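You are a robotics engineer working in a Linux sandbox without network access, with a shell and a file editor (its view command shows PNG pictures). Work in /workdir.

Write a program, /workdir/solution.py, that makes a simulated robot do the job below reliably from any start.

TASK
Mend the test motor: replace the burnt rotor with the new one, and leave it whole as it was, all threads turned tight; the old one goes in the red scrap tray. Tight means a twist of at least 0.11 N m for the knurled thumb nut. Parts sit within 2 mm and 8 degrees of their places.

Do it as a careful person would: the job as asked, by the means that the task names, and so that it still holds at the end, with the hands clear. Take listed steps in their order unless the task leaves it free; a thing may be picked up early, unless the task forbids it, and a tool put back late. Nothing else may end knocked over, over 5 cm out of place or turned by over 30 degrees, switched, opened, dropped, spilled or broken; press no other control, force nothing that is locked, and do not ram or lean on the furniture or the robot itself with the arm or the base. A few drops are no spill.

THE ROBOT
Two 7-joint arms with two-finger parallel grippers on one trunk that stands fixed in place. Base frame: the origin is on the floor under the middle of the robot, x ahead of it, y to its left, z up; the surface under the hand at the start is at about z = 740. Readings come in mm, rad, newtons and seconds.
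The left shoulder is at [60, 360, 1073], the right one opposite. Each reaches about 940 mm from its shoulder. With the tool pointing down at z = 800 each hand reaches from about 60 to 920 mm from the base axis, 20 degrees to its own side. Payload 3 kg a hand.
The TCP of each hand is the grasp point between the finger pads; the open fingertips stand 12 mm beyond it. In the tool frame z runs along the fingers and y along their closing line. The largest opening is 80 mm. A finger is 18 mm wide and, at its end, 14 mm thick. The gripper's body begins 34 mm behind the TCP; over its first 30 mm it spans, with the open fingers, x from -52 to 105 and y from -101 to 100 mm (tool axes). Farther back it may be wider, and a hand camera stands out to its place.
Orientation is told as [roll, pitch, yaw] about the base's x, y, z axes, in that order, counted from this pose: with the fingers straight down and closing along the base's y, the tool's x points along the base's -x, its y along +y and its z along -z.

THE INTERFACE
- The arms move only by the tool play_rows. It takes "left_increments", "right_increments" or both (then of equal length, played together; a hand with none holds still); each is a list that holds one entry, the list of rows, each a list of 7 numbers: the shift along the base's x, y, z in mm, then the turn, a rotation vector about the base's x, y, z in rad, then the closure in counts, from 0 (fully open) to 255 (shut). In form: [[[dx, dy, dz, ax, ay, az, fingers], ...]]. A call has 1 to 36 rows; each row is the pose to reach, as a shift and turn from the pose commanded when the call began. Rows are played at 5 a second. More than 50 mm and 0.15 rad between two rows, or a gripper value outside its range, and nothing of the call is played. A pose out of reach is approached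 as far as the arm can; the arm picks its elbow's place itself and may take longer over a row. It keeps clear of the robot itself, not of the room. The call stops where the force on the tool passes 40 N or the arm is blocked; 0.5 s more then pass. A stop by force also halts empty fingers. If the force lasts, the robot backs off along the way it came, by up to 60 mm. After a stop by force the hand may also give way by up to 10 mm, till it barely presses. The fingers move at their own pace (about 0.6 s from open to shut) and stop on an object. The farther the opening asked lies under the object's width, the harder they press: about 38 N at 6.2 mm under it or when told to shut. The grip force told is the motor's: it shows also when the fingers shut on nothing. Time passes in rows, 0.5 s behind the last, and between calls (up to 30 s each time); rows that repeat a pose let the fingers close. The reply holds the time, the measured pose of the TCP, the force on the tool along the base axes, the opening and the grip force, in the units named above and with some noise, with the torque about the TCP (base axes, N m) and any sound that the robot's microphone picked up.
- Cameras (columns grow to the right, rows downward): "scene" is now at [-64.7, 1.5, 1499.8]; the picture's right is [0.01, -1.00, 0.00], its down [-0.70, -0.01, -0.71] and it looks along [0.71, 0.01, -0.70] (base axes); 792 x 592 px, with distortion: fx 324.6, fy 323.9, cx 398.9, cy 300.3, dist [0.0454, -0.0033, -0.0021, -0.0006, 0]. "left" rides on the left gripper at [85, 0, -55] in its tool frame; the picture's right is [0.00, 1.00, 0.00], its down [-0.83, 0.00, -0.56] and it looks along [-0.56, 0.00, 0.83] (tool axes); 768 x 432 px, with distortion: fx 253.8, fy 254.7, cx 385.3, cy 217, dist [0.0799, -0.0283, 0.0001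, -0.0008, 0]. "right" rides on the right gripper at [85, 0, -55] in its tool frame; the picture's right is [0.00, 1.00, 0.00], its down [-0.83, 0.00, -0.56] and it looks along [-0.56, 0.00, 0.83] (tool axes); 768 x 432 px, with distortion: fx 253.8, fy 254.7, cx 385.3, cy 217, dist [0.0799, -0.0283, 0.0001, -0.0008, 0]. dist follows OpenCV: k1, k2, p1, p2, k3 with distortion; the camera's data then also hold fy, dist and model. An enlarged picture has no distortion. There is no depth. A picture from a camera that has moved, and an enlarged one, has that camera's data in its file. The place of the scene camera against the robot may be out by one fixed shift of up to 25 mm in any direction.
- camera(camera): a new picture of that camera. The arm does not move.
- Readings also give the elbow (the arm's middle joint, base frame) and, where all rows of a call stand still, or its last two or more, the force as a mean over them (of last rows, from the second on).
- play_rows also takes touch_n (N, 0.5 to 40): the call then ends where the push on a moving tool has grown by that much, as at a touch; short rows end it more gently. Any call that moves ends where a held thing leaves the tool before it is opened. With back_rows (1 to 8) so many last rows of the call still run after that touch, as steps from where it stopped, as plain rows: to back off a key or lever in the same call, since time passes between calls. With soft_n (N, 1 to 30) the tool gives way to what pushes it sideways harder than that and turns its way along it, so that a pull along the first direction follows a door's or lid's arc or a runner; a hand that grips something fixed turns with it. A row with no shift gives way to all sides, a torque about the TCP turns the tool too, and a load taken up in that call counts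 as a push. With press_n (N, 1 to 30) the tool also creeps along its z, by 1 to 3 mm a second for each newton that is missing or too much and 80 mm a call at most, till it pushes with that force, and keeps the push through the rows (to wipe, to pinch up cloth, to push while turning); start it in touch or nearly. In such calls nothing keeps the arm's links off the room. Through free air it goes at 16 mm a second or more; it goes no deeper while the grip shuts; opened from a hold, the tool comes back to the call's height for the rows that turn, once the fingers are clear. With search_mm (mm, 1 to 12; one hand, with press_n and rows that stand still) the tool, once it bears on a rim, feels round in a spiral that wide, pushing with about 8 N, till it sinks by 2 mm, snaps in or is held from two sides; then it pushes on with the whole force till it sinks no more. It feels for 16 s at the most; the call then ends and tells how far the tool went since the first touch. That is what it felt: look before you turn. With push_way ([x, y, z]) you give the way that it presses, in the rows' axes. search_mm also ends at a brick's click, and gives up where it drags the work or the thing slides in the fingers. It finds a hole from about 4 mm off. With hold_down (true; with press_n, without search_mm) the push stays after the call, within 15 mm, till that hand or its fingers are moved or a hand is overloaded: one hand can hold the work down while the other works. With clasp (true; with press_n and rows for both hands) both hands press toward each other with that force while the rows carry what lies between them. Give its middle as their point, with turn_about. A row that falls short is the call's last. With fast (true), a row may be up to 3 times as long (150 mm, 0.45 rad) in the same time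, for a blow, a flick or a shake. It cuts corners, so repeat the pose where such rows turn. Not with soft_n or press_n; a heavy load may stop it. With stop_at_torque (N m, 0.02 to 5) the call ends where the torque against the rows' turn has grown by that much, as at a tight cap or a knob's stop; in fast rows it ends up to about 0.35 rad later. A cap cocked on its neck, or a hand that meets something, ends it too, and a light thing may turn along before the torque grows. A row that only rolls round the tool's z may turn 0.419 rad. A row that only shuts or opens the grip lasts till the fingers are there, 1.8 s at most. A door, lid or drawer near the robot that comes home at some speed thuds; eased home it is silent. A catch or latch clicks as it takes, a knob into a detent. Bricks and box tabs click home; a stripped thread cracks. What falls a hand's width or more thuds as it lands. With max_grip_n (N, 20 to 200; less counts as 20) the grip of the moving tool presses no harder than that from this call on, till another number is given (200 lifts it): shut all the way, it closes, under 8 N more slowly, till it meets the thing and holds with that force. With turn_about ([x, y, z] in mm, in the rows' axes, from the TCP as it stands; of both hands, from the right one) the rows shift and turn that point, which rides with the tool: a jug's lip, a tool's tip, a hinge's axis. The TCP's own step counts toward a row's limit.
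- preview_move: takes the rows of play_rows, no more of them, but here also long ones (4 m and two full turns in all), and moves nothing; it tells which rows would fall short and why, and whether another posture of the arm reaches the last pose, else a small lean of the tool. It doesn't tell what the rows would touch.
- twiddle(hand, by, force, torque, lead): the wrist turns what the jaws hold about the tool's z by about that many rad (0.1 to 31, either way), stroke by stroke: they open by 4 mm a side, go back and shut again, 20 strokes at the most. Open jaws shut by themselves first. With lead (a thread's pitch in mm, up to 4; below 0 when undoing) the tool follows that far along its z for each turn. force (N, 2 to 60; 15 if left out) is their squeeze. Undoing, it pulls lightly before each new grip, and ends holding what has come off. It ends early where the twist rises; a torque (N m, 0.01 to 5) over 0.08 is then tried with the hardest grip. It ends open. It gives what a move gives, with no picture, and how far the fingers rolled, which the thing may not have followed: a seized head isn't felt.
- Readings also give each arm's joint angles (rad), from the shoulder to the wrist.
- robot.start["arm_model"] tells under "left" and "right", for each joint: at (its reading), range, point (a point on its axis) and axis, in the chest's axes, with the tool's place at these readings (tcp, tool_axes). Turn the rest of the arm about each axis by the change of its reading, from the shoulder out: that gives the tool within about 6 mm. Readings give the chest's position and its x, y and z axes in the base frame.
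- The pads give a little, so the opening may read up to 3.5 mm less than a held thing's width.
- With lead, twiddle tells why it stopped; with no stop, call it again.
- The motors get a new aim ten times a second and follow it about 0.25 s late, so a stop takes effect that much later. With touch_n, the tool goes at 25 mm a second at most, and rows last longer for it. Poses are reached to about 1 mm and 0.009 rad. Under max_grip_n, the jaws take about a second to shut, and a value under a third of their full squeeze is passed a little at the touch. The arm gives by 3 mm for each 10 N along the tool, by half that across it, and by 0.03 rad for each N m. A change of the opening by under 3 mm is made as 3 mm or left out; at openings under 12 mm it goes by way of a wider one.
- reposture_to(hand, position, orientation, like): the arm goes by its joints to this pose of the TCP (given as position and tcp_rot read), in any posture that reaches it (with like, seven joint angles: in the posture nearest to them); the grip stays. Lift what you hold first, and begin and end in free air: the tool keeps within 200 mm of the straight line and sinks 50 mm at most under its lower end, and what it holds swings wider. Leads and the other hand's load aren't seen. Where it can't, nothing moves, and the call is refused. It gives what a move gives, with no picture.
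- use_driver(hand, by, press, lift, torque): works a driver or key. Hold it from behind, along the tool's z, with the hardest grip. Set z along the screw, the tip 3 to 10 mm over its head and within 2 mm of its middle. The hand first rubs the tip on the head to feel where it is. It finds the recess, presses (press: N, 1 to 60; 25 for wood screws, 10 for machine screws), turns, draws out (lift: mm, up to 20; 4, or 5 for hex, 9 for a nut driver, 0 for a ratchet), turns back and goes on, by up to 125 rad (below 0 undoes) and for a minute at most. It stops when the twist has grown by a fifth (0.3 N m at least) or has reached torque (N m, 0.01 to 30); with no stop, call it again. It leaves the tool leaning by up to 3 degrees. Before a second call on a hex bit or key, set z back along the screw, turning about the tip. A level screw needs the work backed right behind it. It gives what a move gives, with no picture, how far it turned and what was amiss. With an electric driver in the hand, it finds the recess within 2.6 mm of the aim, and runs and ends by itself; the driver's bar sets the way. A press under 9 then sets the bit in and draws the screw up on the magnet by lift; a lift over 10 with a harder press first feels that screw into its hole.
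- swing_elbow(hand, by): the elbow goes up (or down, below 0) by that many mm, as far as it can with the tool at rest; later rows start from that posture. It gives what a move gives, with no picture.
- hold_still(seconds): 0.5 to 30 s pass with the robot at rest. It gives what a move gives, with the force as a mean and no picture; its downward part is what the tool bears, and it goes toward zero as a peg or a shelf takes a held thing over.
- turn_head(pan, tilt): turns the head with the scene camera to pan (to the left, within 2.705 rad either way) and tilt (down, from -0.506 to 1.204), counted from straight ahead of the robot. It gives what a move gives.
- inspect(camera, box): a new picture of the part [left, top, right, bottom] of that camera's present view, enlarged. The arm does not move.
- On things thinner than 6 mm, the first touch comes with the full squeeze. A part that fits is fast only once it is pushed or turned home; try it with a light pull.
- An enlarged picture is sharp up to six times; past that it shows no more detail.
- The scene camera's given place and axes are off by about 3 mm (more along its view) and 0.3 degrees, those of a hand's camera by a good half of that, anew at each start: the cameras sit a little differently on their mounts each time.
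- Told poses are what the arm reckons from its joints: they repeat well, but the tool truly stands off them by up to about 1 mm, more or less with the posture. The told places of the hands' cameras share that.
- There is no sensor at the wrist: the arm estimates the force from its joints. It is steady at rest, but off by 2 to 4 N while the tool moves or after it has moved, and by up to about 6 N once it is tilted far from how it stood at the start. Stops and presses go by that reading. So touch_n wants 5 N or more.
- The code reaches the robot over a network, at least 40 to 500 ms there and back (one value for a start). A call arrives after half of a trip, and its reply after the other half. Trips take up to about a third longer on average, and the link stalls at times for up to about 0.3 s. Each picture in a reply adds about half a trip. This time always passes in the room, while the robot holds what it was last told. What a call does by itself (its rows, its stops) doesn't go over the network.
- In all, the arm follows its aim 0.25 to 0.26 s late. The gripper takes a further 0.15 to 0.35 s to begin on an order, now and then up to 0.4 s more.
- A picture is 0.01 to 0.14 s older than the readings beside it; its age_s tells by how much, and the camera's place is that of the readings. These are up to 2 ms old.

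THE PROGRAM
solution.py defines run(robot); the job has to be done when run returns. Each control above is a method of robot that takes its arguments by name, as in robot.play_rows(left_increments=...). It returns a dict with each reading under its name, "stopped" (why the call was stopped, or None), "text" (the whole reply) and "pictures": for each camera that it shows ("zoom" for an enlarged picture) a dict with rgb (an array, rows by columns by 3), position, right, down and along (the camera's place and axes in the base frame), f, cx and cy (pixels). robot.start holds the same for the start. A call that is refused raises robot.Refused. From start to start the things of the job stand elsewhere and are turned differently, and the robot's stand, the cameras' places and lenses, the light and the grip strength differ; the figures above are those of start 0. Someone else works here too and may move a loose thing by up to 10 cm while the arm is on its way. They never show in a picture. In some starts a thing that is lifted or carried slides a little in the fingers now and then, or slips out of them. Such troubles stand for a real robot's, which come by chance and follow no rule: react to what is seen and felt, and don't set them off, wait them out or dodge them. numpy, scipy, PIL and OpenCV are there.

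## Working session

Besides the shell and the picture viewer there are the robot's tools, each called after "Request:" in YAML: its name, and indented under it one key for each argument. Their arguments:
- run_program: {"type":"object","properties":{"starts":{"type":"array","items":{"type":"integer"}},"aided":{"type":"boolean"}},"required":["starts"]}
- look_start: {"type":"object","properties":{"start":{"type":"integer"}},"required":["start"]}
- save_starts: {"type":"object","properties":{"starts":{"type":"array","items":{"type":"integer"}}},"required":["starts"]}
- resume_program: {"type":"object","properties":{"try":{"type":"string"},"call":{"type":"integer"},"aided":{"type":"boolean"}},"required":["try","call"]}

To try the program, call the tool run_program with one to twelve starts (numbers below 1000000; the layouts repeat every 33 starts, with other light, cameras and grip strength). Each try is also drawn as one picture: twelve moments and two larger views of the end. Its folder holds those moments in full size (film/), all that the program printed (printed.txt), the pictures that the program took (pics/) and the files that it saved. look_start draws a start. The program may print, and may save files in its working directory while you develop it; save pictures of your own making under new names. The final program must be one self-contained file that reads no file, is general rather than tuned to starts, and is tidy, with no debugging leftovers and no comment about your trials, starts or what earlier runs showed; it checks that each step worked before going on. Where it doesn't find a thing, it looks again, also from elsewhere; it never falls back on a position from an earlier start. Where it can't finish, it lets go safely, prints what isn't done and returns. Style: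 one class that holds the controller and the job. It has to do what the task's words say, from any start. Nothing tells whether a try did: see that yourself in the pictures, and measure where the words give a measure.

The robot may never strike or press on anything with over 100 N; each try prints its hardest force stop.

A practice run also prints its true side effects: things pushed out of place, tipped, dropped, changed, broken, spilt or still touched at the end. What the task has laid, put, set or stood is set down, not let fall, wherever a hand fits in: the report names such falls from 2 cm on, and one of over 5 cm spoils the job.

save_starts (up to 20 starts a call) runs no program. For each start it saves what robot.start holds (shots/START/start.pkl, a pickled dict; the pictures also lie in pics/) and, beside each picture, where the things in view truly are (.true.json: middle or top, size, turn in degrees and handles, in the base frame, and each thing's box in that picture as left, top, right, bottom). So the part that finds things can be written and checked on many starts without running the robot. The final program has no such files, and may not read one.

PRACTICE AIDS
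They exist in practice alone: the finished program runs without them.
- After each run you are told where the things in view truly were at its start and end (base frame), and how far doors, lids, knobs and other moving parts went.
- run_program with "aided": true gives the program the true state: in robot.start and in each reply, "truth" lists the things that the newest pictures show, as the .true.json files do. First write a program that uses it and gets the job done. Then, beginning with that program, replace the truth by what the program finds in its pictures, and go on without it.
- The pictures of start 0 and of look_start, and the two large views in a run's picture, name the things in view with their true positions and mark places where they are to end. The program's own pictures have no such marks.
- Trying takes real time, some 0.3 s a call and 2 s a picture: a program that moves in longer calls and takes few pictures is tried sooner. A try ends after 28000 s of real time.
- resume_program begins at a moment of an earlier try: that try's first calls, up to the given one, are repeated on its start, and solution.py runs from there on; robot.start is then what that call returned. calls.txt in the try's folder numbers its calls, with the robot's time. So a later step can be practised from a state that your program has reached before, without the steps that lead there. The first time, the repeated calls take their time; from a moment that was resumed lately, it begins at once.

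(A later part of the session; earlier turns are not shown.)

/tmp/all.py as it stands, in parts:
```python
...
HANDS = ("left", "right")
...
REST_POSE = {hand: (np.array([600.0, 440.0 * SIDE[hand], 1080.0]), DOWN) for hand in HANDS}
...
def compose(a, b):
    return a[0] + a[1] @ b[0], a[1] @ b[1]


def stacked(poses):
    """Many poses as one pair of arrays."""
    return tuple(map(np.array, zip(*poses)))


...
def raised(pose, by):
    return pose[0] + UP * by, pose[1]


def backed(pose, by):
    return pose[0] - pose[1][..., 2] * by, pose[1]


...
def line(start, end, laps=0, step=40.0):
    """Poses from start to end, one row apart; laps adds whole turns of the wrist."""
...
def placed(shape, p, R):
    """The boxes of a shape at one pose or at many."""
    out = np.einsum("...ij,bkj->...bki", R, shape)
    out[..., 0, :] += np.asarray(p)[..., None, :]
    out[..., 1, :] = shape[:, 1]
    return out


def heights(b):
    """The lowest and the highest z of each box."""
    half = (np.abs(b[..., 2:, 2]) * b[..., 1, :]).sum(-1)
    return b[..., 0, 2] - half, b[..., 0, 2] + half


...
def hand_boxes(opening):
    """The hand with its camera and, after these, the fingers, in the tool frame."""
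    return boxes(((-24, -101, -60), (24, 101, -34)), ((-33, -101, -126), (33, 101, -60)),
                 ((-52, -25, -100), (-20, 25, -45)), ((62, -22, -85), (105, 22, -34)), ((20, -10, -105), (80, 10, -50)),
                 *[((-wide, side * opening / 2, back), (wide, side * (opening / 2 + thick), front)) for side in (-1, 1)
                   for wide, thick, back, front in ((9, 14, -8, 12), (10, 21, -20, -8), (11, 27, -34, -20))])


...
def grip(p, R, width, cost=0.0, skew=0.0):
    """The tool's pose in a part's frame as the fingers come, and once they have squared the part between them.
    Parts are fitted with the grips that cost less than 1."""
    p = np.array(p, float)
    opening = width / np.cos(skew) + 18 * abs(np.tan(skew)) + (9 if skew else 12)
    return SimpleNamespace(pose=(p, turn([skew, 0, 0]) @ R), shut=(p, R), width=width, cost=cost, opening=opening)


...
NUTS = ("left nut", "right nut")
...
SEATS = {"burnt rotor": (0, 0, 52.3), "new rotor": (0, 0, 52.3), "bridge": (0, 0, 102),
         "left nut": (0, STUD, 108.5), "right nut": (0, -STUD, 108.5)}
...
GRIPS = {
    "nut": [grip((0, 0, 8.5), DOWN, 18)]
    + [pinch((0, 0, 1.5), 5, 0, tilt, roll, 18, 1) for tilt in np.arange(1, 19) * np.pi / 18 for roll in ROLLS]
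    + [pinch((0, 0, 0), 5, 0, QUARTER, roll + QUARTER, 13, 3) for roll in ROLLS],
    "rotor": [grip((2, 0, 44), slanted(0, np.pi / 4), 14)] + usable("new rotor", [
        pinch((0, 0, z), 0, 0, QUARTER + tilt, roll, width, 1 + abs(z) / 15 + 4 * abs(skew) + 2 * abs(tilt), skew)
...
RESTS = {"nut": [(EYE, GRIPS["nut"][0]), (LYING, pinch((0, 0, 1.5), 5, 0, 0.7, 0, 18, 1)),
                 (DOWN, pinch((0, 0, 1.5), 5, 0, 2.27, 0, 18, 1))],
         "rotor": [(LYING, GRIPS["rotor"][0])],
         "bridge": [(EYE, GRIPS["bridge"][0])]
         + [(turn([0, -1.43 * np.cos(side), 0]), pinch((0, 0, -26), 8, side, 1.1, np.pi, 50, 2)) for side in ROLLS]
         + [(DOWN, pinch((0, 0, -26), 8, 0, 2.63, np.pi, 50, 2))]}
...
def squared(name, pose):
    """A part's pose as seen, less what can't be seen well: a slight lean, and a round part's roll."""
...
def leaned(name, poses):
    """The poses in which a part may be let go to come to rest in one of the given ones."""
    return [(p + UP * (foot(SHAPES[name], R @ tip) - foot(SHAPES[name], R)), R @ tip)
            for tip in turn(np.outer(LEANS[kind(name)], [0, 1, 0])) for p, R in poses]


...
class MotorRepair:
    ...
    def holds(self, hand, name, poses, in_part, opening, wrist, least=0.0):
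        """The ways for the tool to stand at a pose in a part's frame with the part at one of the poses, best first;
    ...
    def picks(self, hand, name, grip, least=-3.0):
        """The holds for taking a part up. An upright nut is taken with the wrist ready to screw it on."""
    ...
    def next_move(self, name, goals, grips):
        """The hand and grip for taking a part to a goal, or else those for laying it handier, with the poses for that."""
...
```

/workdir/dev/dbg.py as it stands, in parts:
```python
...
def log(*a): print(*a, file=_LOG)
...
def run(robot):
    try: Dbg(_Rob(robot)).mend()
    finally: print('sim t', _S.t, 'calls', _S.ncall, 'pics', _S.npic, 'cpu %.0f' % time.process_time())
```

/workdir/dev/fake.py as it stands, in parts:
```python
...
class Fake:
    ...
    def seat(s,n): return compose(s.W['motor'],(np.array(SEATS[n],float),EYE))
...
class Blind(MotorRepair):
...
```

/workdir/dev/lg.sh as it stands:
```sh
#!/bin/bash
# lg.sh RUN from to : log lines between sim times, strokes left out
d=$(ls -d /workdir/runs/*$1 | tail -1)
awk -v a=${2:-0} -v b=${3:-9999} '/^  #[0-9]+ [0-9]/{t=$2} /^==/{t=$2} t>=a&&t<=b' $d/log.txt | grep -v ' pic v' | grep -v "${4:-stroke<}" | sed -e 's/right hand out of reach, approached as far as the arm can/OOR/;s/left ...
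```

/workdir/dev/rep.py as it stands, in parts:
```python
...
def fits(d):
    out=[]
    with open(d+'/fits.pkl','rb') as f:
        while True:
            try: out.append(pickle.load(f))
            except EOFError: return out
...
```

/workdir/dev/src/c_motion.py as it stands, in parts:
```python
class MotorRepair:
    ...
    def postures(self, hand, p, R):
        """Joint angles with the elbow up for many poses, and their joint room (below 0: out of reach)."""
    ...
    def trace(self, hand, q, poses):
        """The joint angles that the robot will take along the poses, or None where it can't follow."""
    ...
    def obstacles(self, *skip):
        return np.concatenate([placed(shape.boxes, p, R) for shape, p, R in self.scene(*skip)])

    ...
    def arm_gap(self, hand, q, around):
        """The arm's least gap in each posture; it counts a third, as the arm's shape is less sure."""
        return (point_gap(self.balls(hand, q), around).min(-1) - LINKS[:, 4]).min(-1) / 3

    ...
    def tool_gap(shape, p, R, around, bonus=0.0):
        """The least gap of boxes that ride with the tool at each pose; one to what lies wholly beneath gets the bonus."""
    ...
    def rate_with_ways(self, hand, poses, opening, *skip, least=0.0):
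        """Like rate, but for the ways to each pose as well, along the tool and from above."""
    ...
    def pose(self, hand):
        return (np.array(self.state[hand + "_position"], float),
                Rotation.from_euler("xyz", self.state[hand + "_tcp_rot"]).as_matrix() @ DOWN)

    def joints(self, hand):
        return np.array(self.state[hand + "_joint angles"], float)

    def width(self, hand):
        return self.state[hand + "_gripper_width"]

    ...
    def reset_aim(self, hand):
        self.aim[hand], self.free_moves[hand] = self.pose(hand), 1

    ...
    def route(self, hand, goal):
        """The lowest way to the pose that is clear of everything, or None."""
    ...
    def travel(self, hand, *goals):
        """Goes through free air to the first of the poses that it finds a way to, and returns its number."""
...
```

```bash
cd /workdir/dev; W=200 ./lg.sh 026_start17 465 680 | grep -E 'pick (left|right)|look bridge|TROUBLE|see_load' | cut -c1-150;  W=200 ./lg.sh 026_start9 285 540 | grep -E 'pick (left|right)|look (new|left)|TROUBLE|feel<pick|shut' | cut -c1-170; W=200 ./lg.sh 026_start15 285 330 | grep -E 'pick (left|right)|look (new|left)|TROUBLE|feel<pick|shut' | cut -c1-170
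```

```text
 fit148 see_load bridge q 0.40 at [ 750.1 -419.5 787.8] z [-0. 1. -0.05] moved [-0.1 -0.2 0.2] [ 0.02 -0. 0. ] ERR [ 0.2 -0. -1.5] tilt 94
 fit149 look bridge q 0.49 at [ 750.2 -424. 752.3] z [0.02 0.99 0.16] moved [ 0.2 -4. -0.7] [ 0.02 -0.01 -0.02] ERR [-0.1 -0.3 -1. ] tilt 83
 pick right bridge cost 2.0 [ 7.13 0. -22.37] [-0.89 0. -0.45]
 fit150 look bridge q 0.51 at [ 750. -424.3 752. ] z [0.02 0.99 0.15] moved [-0.2 -0.3 -0.3] [-0. -0. -0.] ERR [-0.3 -0.6 -1.2] tilt 83
 fit151 see_load bridge q 0.42 at [ 750.2 -419.8 782.3] z [-0. 1. 0.03] moved [-0. 0.1 -0. ] [-0.11 0. 0. ] ERR [-0.8 -1.3 -0.2] tilt 84
 fit152 look bridge q 0.48 at [ 750.5 -419.1 752.4] z [-0.01 0.99 0.15] moved [ 0.5 0.9 -0.6] [ 0.01 -0. 0.01] ERR [-0.4 -0.5 -0.8] tilt 83
 pick right bridge cost 2.0 [ 7.13 0. -22.37] [-0.89 0. -0.45]
 fit153 look bridge q 0.50 at [ 750.3 -418.8 752. ] z [-0.01 0.99 0.15] moved [-0.2 0.3 -0.4] [0. 0. 0.] ERR [-0.6 -0.1 -1.2] tilt 83
 fit154 see_load bridge q 0.38 at [ 750.2 -419.8 785.5] z [-0. 1. -0.01] moved [0. 0.8 2.6] [-0.15 -0. 0. ] ERR [ 0.2 -3.3 -0.3] tilt 98
 fit155 look bridge q 0.47 at [ 750. -419.8 752.4] z [-0. 0.99 0.15] moved [ 0. 0.2 -0.6] [ 0.01 -0.01 0. ] ERR [-0.9 -1.1 -0.8] tilt 83
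 pick right bridge cost 2.0 [ 7.13 0. -22.37] [-0.89 0. -0.45]
 fit156 look bridge q 0.50 at [ 750.3 -419.4 752. ] z [-0. 0.99 0.16] moved [ 0.2 0.4 -0.4] [ 0. 0. -0.] ERR [-0.7 -0.7 -1.3] tilt 83
 fit157 see_load bridge q 0.41 at [ 750.7 -419.8 782.3] z [0. 1. 0.04] moved [ 0. 0.1 -0.3] [-0.1 0. -0. ] ERR [-0.3 -0.3 -0.3] tilt 84
 fit158 look bridge q 0.47 at [ 750.3 -419.8 752.3] z [-0. 0.99 0.16] moved [ 0.3 0.2 -0.7] [ 0.01 -0. 0. ] ERR [-0.7 -0.2 -0.9] tilt 83
 pick right bridge cost 2.0 [ 7.13 0. -22.37] [-0.89 0. -0.45]
 fit159 look bridge q 0.51 at [ 750.4 -420. 752. ] z [-0. 0.99 0.16] moved [ 0.1 -0.2 -0.3] [ 0. 0. -0.] ERR [-0.6 -0.4 -1.2] tilt 83
 fit160 see_load bridge q 0.44 at [ 750.1 -419.6 783.6] z [ 0. 1. -0.02] moved [0. 0.3 0.3] [-0.16 0. 0. ] ERR [ 0.1 -1.1 -0.1] tilt 89
 fit161 look bridge q 0.47 at [ 750.3 -418.7 752.4] z [-0. 0.99 0.15] moved [ 0.3 1.3 -0.6] [ 0.01 -0. -0. ] ERR [-0.7 -0.1 -0.7] tilt 83
 pick right bridge cost 2.0 [ 7.13 0. -22.37] [-0.89 0. -0.45]
 fit162 look bridge q 0.50 at [ 750.4 -418.6 752.1] z [-0. 0.99 0.15] moved [ 0.1 0.1 -0.4] [ 0. -0.01 0. ] ERR [-0.5 0.1 -1.2] tilt 83
 fit163 see_load bridge q 0.18 at [ 750.1 -422.1 778.5] z [-0. 0.98 0.2 ] moved [-0. -2.3 -4.2] [ 0.06 -0. 0. ] ERR [-0.9 -0.4 14.6] tilt 156
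 fit164 look bridge q 0.22 at [ 751.7 -422.3 752.9] z [-0.02 0.99 0.13] moved [ 1.7 -2.3 -0.1] [-0.01 -0. 0.02] ERR [-0.1 -8.7 -6. ] tilt 180
!! TROUBLE the bridge is not where it was
 pick right bridge cost 2.0 [ -3.92 0. -32.98] [ 0.49 -0. 0.87]
 fit186 look bridge q 0.63 at [ 752. -428.2 742.8] z [-0. -0.02 -1. ] moved [-0. 0.6 -0.3] [-0.02 0. 0. ] ERR [ 0. -0. 0.3] tilt 180
 fit187 see_load bridge q 0.41 at [ 750.2 -419.7 787.7] z [ 0.01 1. -0.04] moved [-0. -0.1 -0. ] [ 0.01 -0. -0. ] ERR [ 0.2 -0.2 -0.7] tilt 94
 fit188 look bridge q 0.48 at [ 750.9 -422.9 752.4] z [0.02 0.99 0.16] moved [ 0.9 -2.9 -0.7] [ 0.02 -0. -0.02] ERR [-0.4 -0.2 -1. ] tilt 83
 pick right bridge cost 2.0 [ -7.13 0. -22.37] [ 0.89 -0. -0.45]
 fit189 look bridge q 0.49 at [ 750.2 -423.1 752.1] z [0.02 0.99 0.16] moved [-0.7 -0.3 -0.2] [-0. -0.01 -0. ] ERR [-1.1 -0.5 -1.1] tilt 83
 fit190 see_load bridge q 0.42 at [ 750.2 -420.3 782.5] z [0.01 1. 0.04] moved [-0. -0.1 -0.6] [-0.1 0. -0. ] ERR [ 0.1 -0.8 -1. ] tilt 84
 fit191 look bridge q 0.47 at [ 750.1 -419.6 752.3] z [0. 0.99 0.15] moved [ 0.1 0.4 -0.7] [ 0.01 -0. -0. ] ERR [-0.9 0.1 -0.9] tilt 83
 pick right bridge cost 2.0 [ -7.13 0. -22.37] [ 0.89 -0. -0.45]
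 fit192 look bridge q 0.50 at [ 750.2 -419.5 752. ] z [0. 0.99 0.16] moved [ 0.1 0.1 -0.3] [ 0.01 -0. 0. ] ERR [-0.8 0.2 -1.3] tilt 83
 fit193 see_load bridge q 0.40 at [ 750. -420.2 782.9] z [-0.01 1. 0.04] moved [ 0. 0. -0.2] [-0.1 -0. 0. ] ERR [-0.9 -0.7 -0.7] tilt 83
 fit194 look bridge q 0.47 at [ 750.2 -419.5 752.4] z [0. 0.99 0.15] moved [ 0.2 0.5 -0.6] [ 0.01 -0.01 -0. ] ERR [-0.8 -0.8 -0.7] tilt 83
 pick right bridge cost 2.0 [ -7.13 0. -22.37] [ 0.89 -0. -0.45]
 fit195 look bridge q 0.50 at [ 750.1 -419.3 752.1] z [0. 0.99 0.15] moved [-0.1 0.2 -0.4] [ 0. 0. -0.] ERR [-0.9 -0.7 -1.2] tilt 83
 fit196 see_load bridge q 0.41 at [ 749.9 -419.8 782.2] z [0. 1. 0.06] moved [-0. -0.1 -0.5] [-0.08 0. -0. ] ERR [-0.1 -0.3 -0.7] tilt 83
 fit197 look bridge q 0.49 at [ 749.8 -419.4 752.3] z [-0. 0.99 0.15] moved [-0.2 0.6 -0.7] [ 0.01 -0. 0. ] ERR [-0.2 -0.7 -1. ] tilt 83
 pick right bridge cost 2.0 [ -7.13 0. -22.37] [ 0.89 -0. -0.45]
 fit198 look bridge q 0.50 at [ 749.9 -419.1 752. ] z [-0. 0.99 0.16] moved [ 0.2 0.3 -0.3] [ 0. -0. -0.] ERR [ 0. -0.5 -1.3] tilt 83
 pick right new rotor cost 5.8 [ 0. 0. -36.] [-1. 0. -0.]
 fit109 look new rotor q 0.61 at [761.7 43.7 754.4] z [-0.84 0.55 -0.01] moved [0.1 0.2 0.3] [-0.01 -0.01 0.01] ERR [0.6 0. 0.4] tilt 90
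 #126 305.5 feel<pick r 6 [791.6,22.9,760.8] [0.213,-0.155,0.011] F [0.7,0.3,-1.1] w 33.0 0.1 -0.272 0.209 
 #127 306.8 jaws<shut r 1 [791.5,22.8,760.9] [0.213,-0.155,0.011] F [0.2,-0.9,-1.1] w 4.2 37.8 -0.272 0.209 
!! TROUBLE the new rotor could not be gripped
 pick right new rotor cost 13.0 [20. 0. 0.5] [-1. 0. -0.]
 fit151 look new rotor q 0.65 at [749.4 20.2 753.9] z [-1. -0.05 -0.01] moved [-0.1 -0.4 -0.2] [-0. -0.01 -0.01] ERR [ 1.3 -1.1 -0.1] tilt 90
 #140 335.1 feel<pick r 6 [749.5,20.0,774.0] [0.009,-0.005,-1.325] F [0.4,-0.2,-0.3] w 61.2 0.5 -0.407 1.684 
 #141 337.1 jaws<shut r 1 [749.1,21.4,780.8] [0.019,0.002,-1.321] F [-2.6,-0.6,11.5] w 0.0 28.2 -0.407 1.676 
!! TROUBLE the new rotor could not be gripped
 pick left new rotor cost 13.0 [20. 0. 0.5] [-1. 0. -0.]
 fit189 look new rotor q 0.61 at [763.1 28.4 753.8] z [-0.97 0.25 -0.01] moved [-1.4 1.4 -0.3] [-0.01 -0.01 -0. ] ERR [ 0.2 0.9 -0.3] tilt 90
 #155 367.5 feel<pick l 7 [764.3,35.7,772.3] [0.068,0.386,1.53] F [-1.1,3.3,1.1] w 62.0 0.0 0.028 1.593 
 #156 369.5 jaws<shut l 1 [764.9,36.8,774.5] [0.059,0.389,1.529] F [-1.9,4.5,7.2] w 0.0 29.7 0.03 1.587 
!! TROUBLE the new rotor could not be gripped
 pick left new rotor cost 13.0 [20. 0. 0.5] [-1. 0. -0.]
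 fit227 look new rotor q 0.65 at [775.8 13.1 753.9] z [-0.97 0.25 -0.01] moved [-0.7 -0.9 -0.3] [-0. -0.01 -0. ] ERR [-0.1 0.6 -0.2] tilt 90
 #168 394.0 feel<pick l 7 [776.7,20.9,772.2] [-0.01,0.394,1.319] F [-0.1,1.9,2.3] w 61.5 0.2 0.059 1.457 
 #169 396.0 jaws<shut l 1 [778.1,20.8,775.8] [-0.018,0.393,1.314] F [0.7,3.5,5.5] w 0.0 29.7 0.059 1.456 
!! TROUBLE the new rotor could not be gripped
 pick left new rotor cost 2.6 [0. 0. 0.] [-1. 0. -0.]
 fit261 look new rotor q 0.61 at [768.5 5.2 754.7] z [-0.99 0.16 -0.01] moved [ 0.6 -0.6 0.4] [-0. -0.01 0. ] ERR [1.5 0.2 0.7] tilt 90
 #181 422.4 feel<pick l 7 [768.2,5.3,759.1] [-0.119,0.051,0.237] F [-2.1,0.3,-2.0] w 47.5 0.1 0.072 0.63 
 #182 424.3 jaws<shut l 1 [768.5,6.5,760.3] [-0.124,0.044,0.227] F [0.4,3.7,-0.6] w 27.8 38.2 0.073 0.618 
 fit263 look new rotor q 0.61 at [750.9 330.5 754.5] z [-0.49 0.87 -0.01] moved [0.9 0.5 0.4] [-0.01 -0.01 -0.01] ERR [ 0.8 -1.2 0.4] tilt 90
 pick left new rotor cost 0.0 [ 2. 0. 44.] [-0.71 0. -0.71]
 fit264 look new rotor q 0.55 at [750.2 331. 754.4] z [-0.5 0.87 -0.02] moved [-0.7 0.5 -0.1] [-0. -0. 0.] ERR [ 0.1 -0.7 0.3] tilt 90
 #195 448.0 feel<pick l 7 [728.6,368.6,756.5] [-0.002,0.801,2.087] F [-1.8,2.0,2.3] w 25.8 0.3 0.361 0.895 
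 #196 449.3 jaws<shut l 1 [728.4,368.8,756.5] [-0.002,0.801,2.087] F [-2.3,2.5,1.8] w 13.2 38.2 0.361 0.895 
 fit270 look new rotor q 0.67 at [718. -72.2 792.9] z [-0.02 -0. 1. ] moved [-0.5 -0.1 0.4] [ 0. -0.02 0. ] ERR [-0.2 -1.3 1. ] tilt 3
 pick right bridge cost 0.0 [0. 0. 0.] [ 0. 0. -1.]
 #217 495.6 feel<pick r 6 [839.4,-301.6,772.3] [0.002,0.003,1.574] F [1.1,0.6,-1.6] w 35.5 0.1 0.028 -1.485 
 #218 497.0 jaws<shut r 1 [839.3,-301.6,772.3] [0.002,0.003,1.574] F [1.1,0.6,-1.9] w 23.8 38.4 0.028 -1.485 
 pick right left nut cost 0.0 [0. 0. 8.5] [ 0. 0. -1.]
 fit278 look left nut q 0.02 at [ 810.2 -150.5 748. ] z [-0. -0. 1.] moved [-0.2 0.7 0. ] [ 0. -0. -0.] ERR [ 0.2 58.5 2. ] tilt 0
!! TROUBLE the left nut is not where it was
 fit74 look new rotor q 0.64 at [597. 360.4 753.6] z [ 0.02 1. -0.02] moved [-3. 0.4 -0.5] [-0.03 -0. -0.02] ERR [-1.9 0.5 -0.6] tilt 90
 pick left new rotor cost 13.0 [20. 0. 0.5] [-1. 0. -0.]
 fit75 look new rotor q 0.64 at [597.6 360. 753.1] z [ 0.02 1. -0.02] moved [ 0.7 -0.4 -0.5] [ 0. -0. -0.] ERR [-1.2 0.1 -1. ] tilt 90
 #132 296.8 feel<pick l 6 [607.9,360.6,770.6] [0.096,0.516,0.207] F [2.0,1.8,2.9] w 61.1 0.3 -0.023 0.164 
 #133 298.3 jaws<shut l 1 [607.9,360.3,770.4] [0.096,0.52,0.208] F [1.1,2.8,0.6] w 0.0 27.6 -0.023 0.164 
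!! TROUBLE the new rotor could not be gripped
 pick left new rotor cost 0.0 [ 2. 0. 44.] [-0.71 0. -0.71]
 fit113 look new rotor q 0.65 at [562.3 357.8 753.8] z [-0.01 1. -0.01] moved [-0.6 -0.6 -0.3] [-0.01 0. -0.01] ERR [-1.7 -0.1 -0.3] tilt 90
 #146 322.7 feel<pick l 7 [562.3,401.5,756.0] [-0.004,0.798,1.573] F [1.8,1.2,0.8] w 25.7 0.0 0.023 0.478 
 #147 323.9 jaws<shut l 1 [562.2,401.8,755.6] [0.0,0.79,1.574] F [1.3,1.6,0.9] w 13.3 36.1 0.021 0.482 
```

```bash
cd /workdir/dev; cat > st.py <<'E'
"""load(run, fitno) -> stand-in controller in the state of a real run just after that fit"""
import sys; _a=sys.argv; sys.argv=['x']; exec(open('/workdir/dev/fake.py').read().split("if __name__")[0]); sys.argv=_a
V=True; T0=time.time()
def items(fn):
    f=open(fn,'rb')
    while True:
        try: yield pickle.load(f)
        except EOFError: return
def load(run,n,slip=0):
    global F
    d=glob.glob('/workdir/runs/*'+run)[-1]; st=int(run.split('start')[1])
    rec=next(r for r in items(d+'/fits.pkl') if r['n']==n)
    F=Fake(st%33,slip,0); W={k:(p,R) for k,p,R in rec['scene']}; W[rec['name']]=squared(rec['name'],rec['res']) if rec['name'] in SEATS else rec['res']
    F.W=dict(W); F.gap={k:0. for k in NUTS if k in W and W[k][0][2]>840}
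    l=[x[3] for x in items(d+'/log.pkl') if x[3]['t']<=rec['t']][-1]
    F.st.update({k:v for k,v in l.items() if k not in ('truth',)})
    j=Blind(F); j.state=F.st; j.things=dict(W); j.missing={}; j.laid={'burnt rotor'}
    for h in HANDS: j.reset_aim(h); j.opening[h]=j.width(h); j.cameras[h].mat=0
    return j
E
cat > /tmp/t.py <<'E'
exec(open('/workdir/dev/st.py').read())
j=load('026_start5',91)
name='new rotor'; hand,grip,spots=j.next_move(name,[j.seat(name)],[g for g in GRIPS['rotor'] if g.cost<1])
print(hand,grip.cost,grip.pose)
H=j.picks(hand,name,grip); j.travel(hand,REST_POSE[hand])
for h in H[:6]:
    g=backed(h.tool,50); print(h.mark,h.tool[0],h.tool[1][:,2]*100,h.wrist, j.route(hand,g) is not None)
    around=j.obstacles()
    for up in (0,20,40,80,120,160,200,250,300):
        p,R=stacked([raised(g,up)]); q,room=j.postures(hand,p,R); print('    ',up,room*10,j.arm_gap(hand,q,around),j.tool_gap(hand_boxes(26),p,R,around))
    break
print(j.things['leaflet'],j.things['motor'][0])
E
python3 /tmp/t.py
```

```text
left 3.6 (array([ 0.,  0., 39.]), array([[-0., -0., -1.],
       [-0.,  1.,  0.],
       [ 1.,  0., -0.]]))
1.806344040344925 [638.1  83.2 756.9] [  7.3 -10.8 -99.1] -2.2292735444873517 False
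     0 [2.1] [8.7] [11.]
     20 [2.4] [11.8] [16.2]
     40 [2.7] [15.] [20.2]
     80 [3.5] [22.5] [56.2]
     120 [4.3] [32.5] [68.4]
     160 [5.1] [43.8] [103.1]
     200 [6.] [55.3] [124.]
     250 [7.1] [66.7] [99.]
     300 [8.3] [79.8] [99.]
(array([574.7,  79.1, 740.1]), array([[ 1.,  0.,  0.],
       [-0.,  1.,  0.],
       [-0., -0.,  1.]])) [720.3  77.8 740.9]
```

```bash
cd /workdir/dev; cat > /tmp/t.py <<'E'
exec(open('/workdir/dev/st.py').read())
j=load('026_start5',93); j.working='right'
name='new rotor'; hand,grip,spots=j.next_move(name,[j.seat(name)],[g for g in GRIPS['rotor'] if g.cost<1])
print(hand,grip.cost,grip.pose); hand='right'; j.opening[hand]=grip.opening
H=j.picks(hand,name,grip); j.travel(hand,REST_POSE[hand])
for h in H[:6]:
    g=backed(h.tool,50); print(h.mark,h.tool[0],h.tool[1][:,2]*100,h.wrist, j.route(hand,g) is not None)
    around=j.obstacles(); start=j.aim[hand]
    for laps in (0,1,-1):
        up,over=((np.append(p[:2],1080),R) for p,R in (start,g))
        poses=line(start,up)+line(up,over,laps)+line(over,g); path=j.trace(hand,j.joints(hand),poses)
        if path is None: print('   laps',laps,'no trace'); continue
        print('   laps',laps,j.arm_gap(hand,path,around),j.tool_gap(hand_boxes(26),*stacked(poses),around),path[-1]*10, j.postures(hand,*stacked([g]))[0]*10)
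    break
E
python3 /tmp/t.py
```

```text
right 3.6 (array([ 0.,  0., 39.]), array([[-0., -0., -1.],
       [-0.,  1.,  0.],
       [ 1.,  0., -0.]]))
-1.932733218263344 [638.4  82.9 754. ] [  -0.3   -0.2 -100. ] -3.1093512328748063 False
   laps 0 no trace
   laps 1 [105.8 102.5  99.4  96.4  93.7  91.2  89.   87.   85.3  83.8  82.6  81.8  80.8  79.   77.6  76.2  75.   74.   73.2  72.6  72.2  72.   72.   72.3  72.8  73.6  74.6  75.8  66.3  57.5  45.9  35.1  25.5
  18.1  11.2] [208.  185.1 166.6 156.6 148.4 141.4 135.8 131.8 129.4 128.8 129.8 132.7 132.9 133.3 135.6 139.5 145.1 152.3 161.  171.  182.2 189.9 193.3 194.6 193.7 188.8 180.  172.4 152.9 133.4 101.8  62.4  51.1
  29.2  -0.5] [  4.    9.4   3.3  13.8  -3.4   8.8 -29.3] [[  6.5   9.    0.   13.9   0.    8.5 -31.1]]
   laps -1 no trace
```

```bash
cd /workdir/dev; cat > /tmp/t.py <<'E'
exec(open('/workdir/dev/st.py').read())
j=load('026_start17',152); j.working='right'; name='bridge'
goals=[j.seat(name)]; grips=[g for g in GRIPS['bridge'] if g.cost<1]
able=[hand for hand in HANDS if any(j.holds(hand,name,goals,g.shut,g.opening,0) for g in grips)]; print(able)
rest,onward=RESTS[name][0]
spots=j.spots(name,able,rest,onward.pose,j.things[name][0]); print(len(spots),[(s[0][:2],round(np.arctan2(s[1][1,0],s[1][0,0]),1)) for s in spots][::4])
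for g in GRIPS[name]:
    for hand in HANDS:
        P=j.picks(hand,name,g,2.0)
        if P:
            Q=j.holds(hand,name,leaned(name,spots),g.shut,g.width+12,P[0].wrist)
            print(hand,g.cost,g.pose[0],g.pose[1][:,2]*10,g.pose[1][:,0]*10,'pick',round(P[0].mark,1),P[0].shift,'put',len(Q),Q and round(Q[0].mark,1))
E
python3 /tmp/t.py
```

```text
['left', 'right']
36 [(array([ 750., -420.]), np.float64(0.0)), (array([ 750., -420.]), np.float64(2.1)), (array([ 750., -420.]), np.float64(-2.1)), (array([ 720., -420.]), np.float64(1.0)), (array([ 720., -420.]), np.float64(3.1)), (array([ 780., -420.]), np.float64(0.0)), (array([ 780., -420.]), np.float64(2.1)), (array([ 780., -420.]), np.float64(-2.1)), (array([ 750., -450.]), np.float64(1.0))]
right 2 [  7.1   0.  -22.4] [-8.9  0.  -4.5] [ 4.5  0.  -8.9] pick 11.8 [-0. -0.  0.] put 0 []
right 2 [  7.6   0.  -23.6] [-9.6  0.  -3. ] [ 3.   0.  -9.6] pick 12.0 [-0. -0.  0.] put 0 []
right 2 [  7.6   0.  -23.6] [-9.6  0.  -3. ] [-3.  -0.   9.6] pick 12.0 [-0. -0.  0.] put 0 []
right 2 [  7.9   0.  -25. ] [-9.9  0.  -1.3] [ 1.3  0.  -9.9] pick 12.0 [-0. -0.  0.] put 0 []
right 2 [  7.9   0.  -25. ] [-9.9  0.  -1.3] [-1.3 -0.   9.9] pick 12.0 [-0. -0.  0.] put 0 []
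right 2 [  8.    0.  -26.3] [-10.    0.    0.4] [ -0.4   0.  -10. ] pick 12.0 [-0. -0.  0.] put 0 []
right 2 [  8.    0.  -26.3] [-10.    0.    0.4] [ 0.4 -0.  10. ] pick 12.0 [-0. -0.  0.] put 0 []
right 2 [  7.8   0.  -27.7] [-9.8  0.   2.1] [-2.1  0.  -9.8] pick 11.5 [-0. -0.  0.] put 0 []
right 2 [  7.8   0.  -27.7] [-9.8  0.   2.1] [ 2.1 -0.   9.8] pick 11.5 [-0. -0.  0.] put 0 []
```

```bash
cd /workdir/dev; cat > /tmp/t.py <<'E'
exec(open('/workdir/dev/st.py').read())
j=load('026_start17',152); j.working='right'; name='bridge'
print(j.things[name])
for rest,onward in RESTS[name][1:3]:
    spots=j.spots(name,HANDS,rest,onward.pose,j.things[name][0]); print(rest[2]*10,onward.pose[0],onward.pose[1][:,2]*10,onward.pose[1][:,0]*10,[(s[0][:2],s[1][:2,2]*10) for s in spots][:6])
    for pose in (j.things[name],spots[0]):
        t=compose(pose,onward.pose); print('  tool',t[0],t[1][:,2]*10,t[1][:,0]*10,[j.rate_with_ways('right',stacked([raised(t,k)]),62,name,least=-9) for k in (0,4,8)], heights(placed(hand_boxes(62),*t))[0]-740, j.postures('right',*stacked([t])))
E
python3 /tmp/t.py
```

```text
(array([ 750.5, -419.1,  752.4]), array([[-0. ,  1. , -0. ],
       [-0.2,  0. ,  1. ],
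       [ 1. ,  0. ,  0.2]]))
[9.9 0.  1.4] [  7.1   0.  -22.4] [-8.9  0.  -4.5] [-4.5 -0.   8.9] [(array([ 750., -420.]), array([-5. , -8.6])), (array([ 750., -420.]), array([-0. , -9.9])), (array([ 750., -420.]), array([ 5. , -8.6])), (array([ 750., -420.]), array([ 8.6, -5. ])), (array([ 750., -420.]), array([ 9.9, -0. ])), (array([ 750., -420.]), array([0. , 9.9]))]
  tool [ 750.6 -442.3  756.1] [ 0.  -3.1 -9.5] [-0.   9.5 -3.1] [(array([-0.6]), array([1.9])), (array([10.5]), array([1.9])), (array([10.6]), array([1.9]))] [40.7 62.6 65.  15.4 38.4  1.8 20.5 31.5  1.9 20.6 31.6] (array([[-0.1,  0.9,  0. ,  1.5, -0.5,  0.7,  1.9]]), array([0.2]))
  tool [ 761.6 -400.   756.9] [ 1.6  2.8 -9.5] [-4.7 -8.2 -3.2] [(array([12.7]), array([-1.6])), (array([16.7]), array([-1.6])), (array([17.]), array([-1.6]))] [41.3 63.  66.  15.1 38.3  2.7 21.3 32.3  2.7 21.3 32.3] (array([[-0.1,  0.9,  0. ,  1.6,  0.6,  0.6, -1.6]]), array([0.3]))
[-9.9  0.   1.4] [ -7.1   0.  -22.4] [ 8.9 -0.  -4.5] [4.5 0.  8.9] [(array([ 750., -420.]), array([9.9, 0. ])), (array([ 750., -420.]), array([0. , 9.9])), (array([ 750., -420.]), array([-5. ,  8.6])), (array([ 750., -420.]), array([-5. , -8.6])), (array([ 750., -420.]), array([-0. , -9.9])), (array([ 750., -420.]), array([ 5. , -8.6]))]
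  tool [ 750.6 -440.2  742. ] [ 0.  -5.8  8.1] [-0.   8.1  5.8] [(array([-99.]), array([0.])), (array([-99.]), array([0.])), (array([-99.]), array([0.]))] [ -60.9 -119.7 -109.6  -31.   -71.7   -9.7  -20.1  -32.    -9.8  -20.2  -32.1] (array([[ 0.1,  2.1,  0. ,  0.6, -2.3,  2.3, -1.1]]), array([-1.]))
  tool [ 726.8 -420.   756.9] [-3.2 -0.  -9.5] [ 9.5  0.  -3.2] [(array([12.7]), array([-3.2])), (array([16.7]), array([-3.2])), (array([20.7]), array([-3.2]))] [41.3 63.  66.  15.1 38.3  2.7 21.3 32.3  2.7 21.3 32.3] (array([[-0.1,  1. ,  0. ,  1.3, -0. ,  1.2, -3.2]]), array([0.4]))
```

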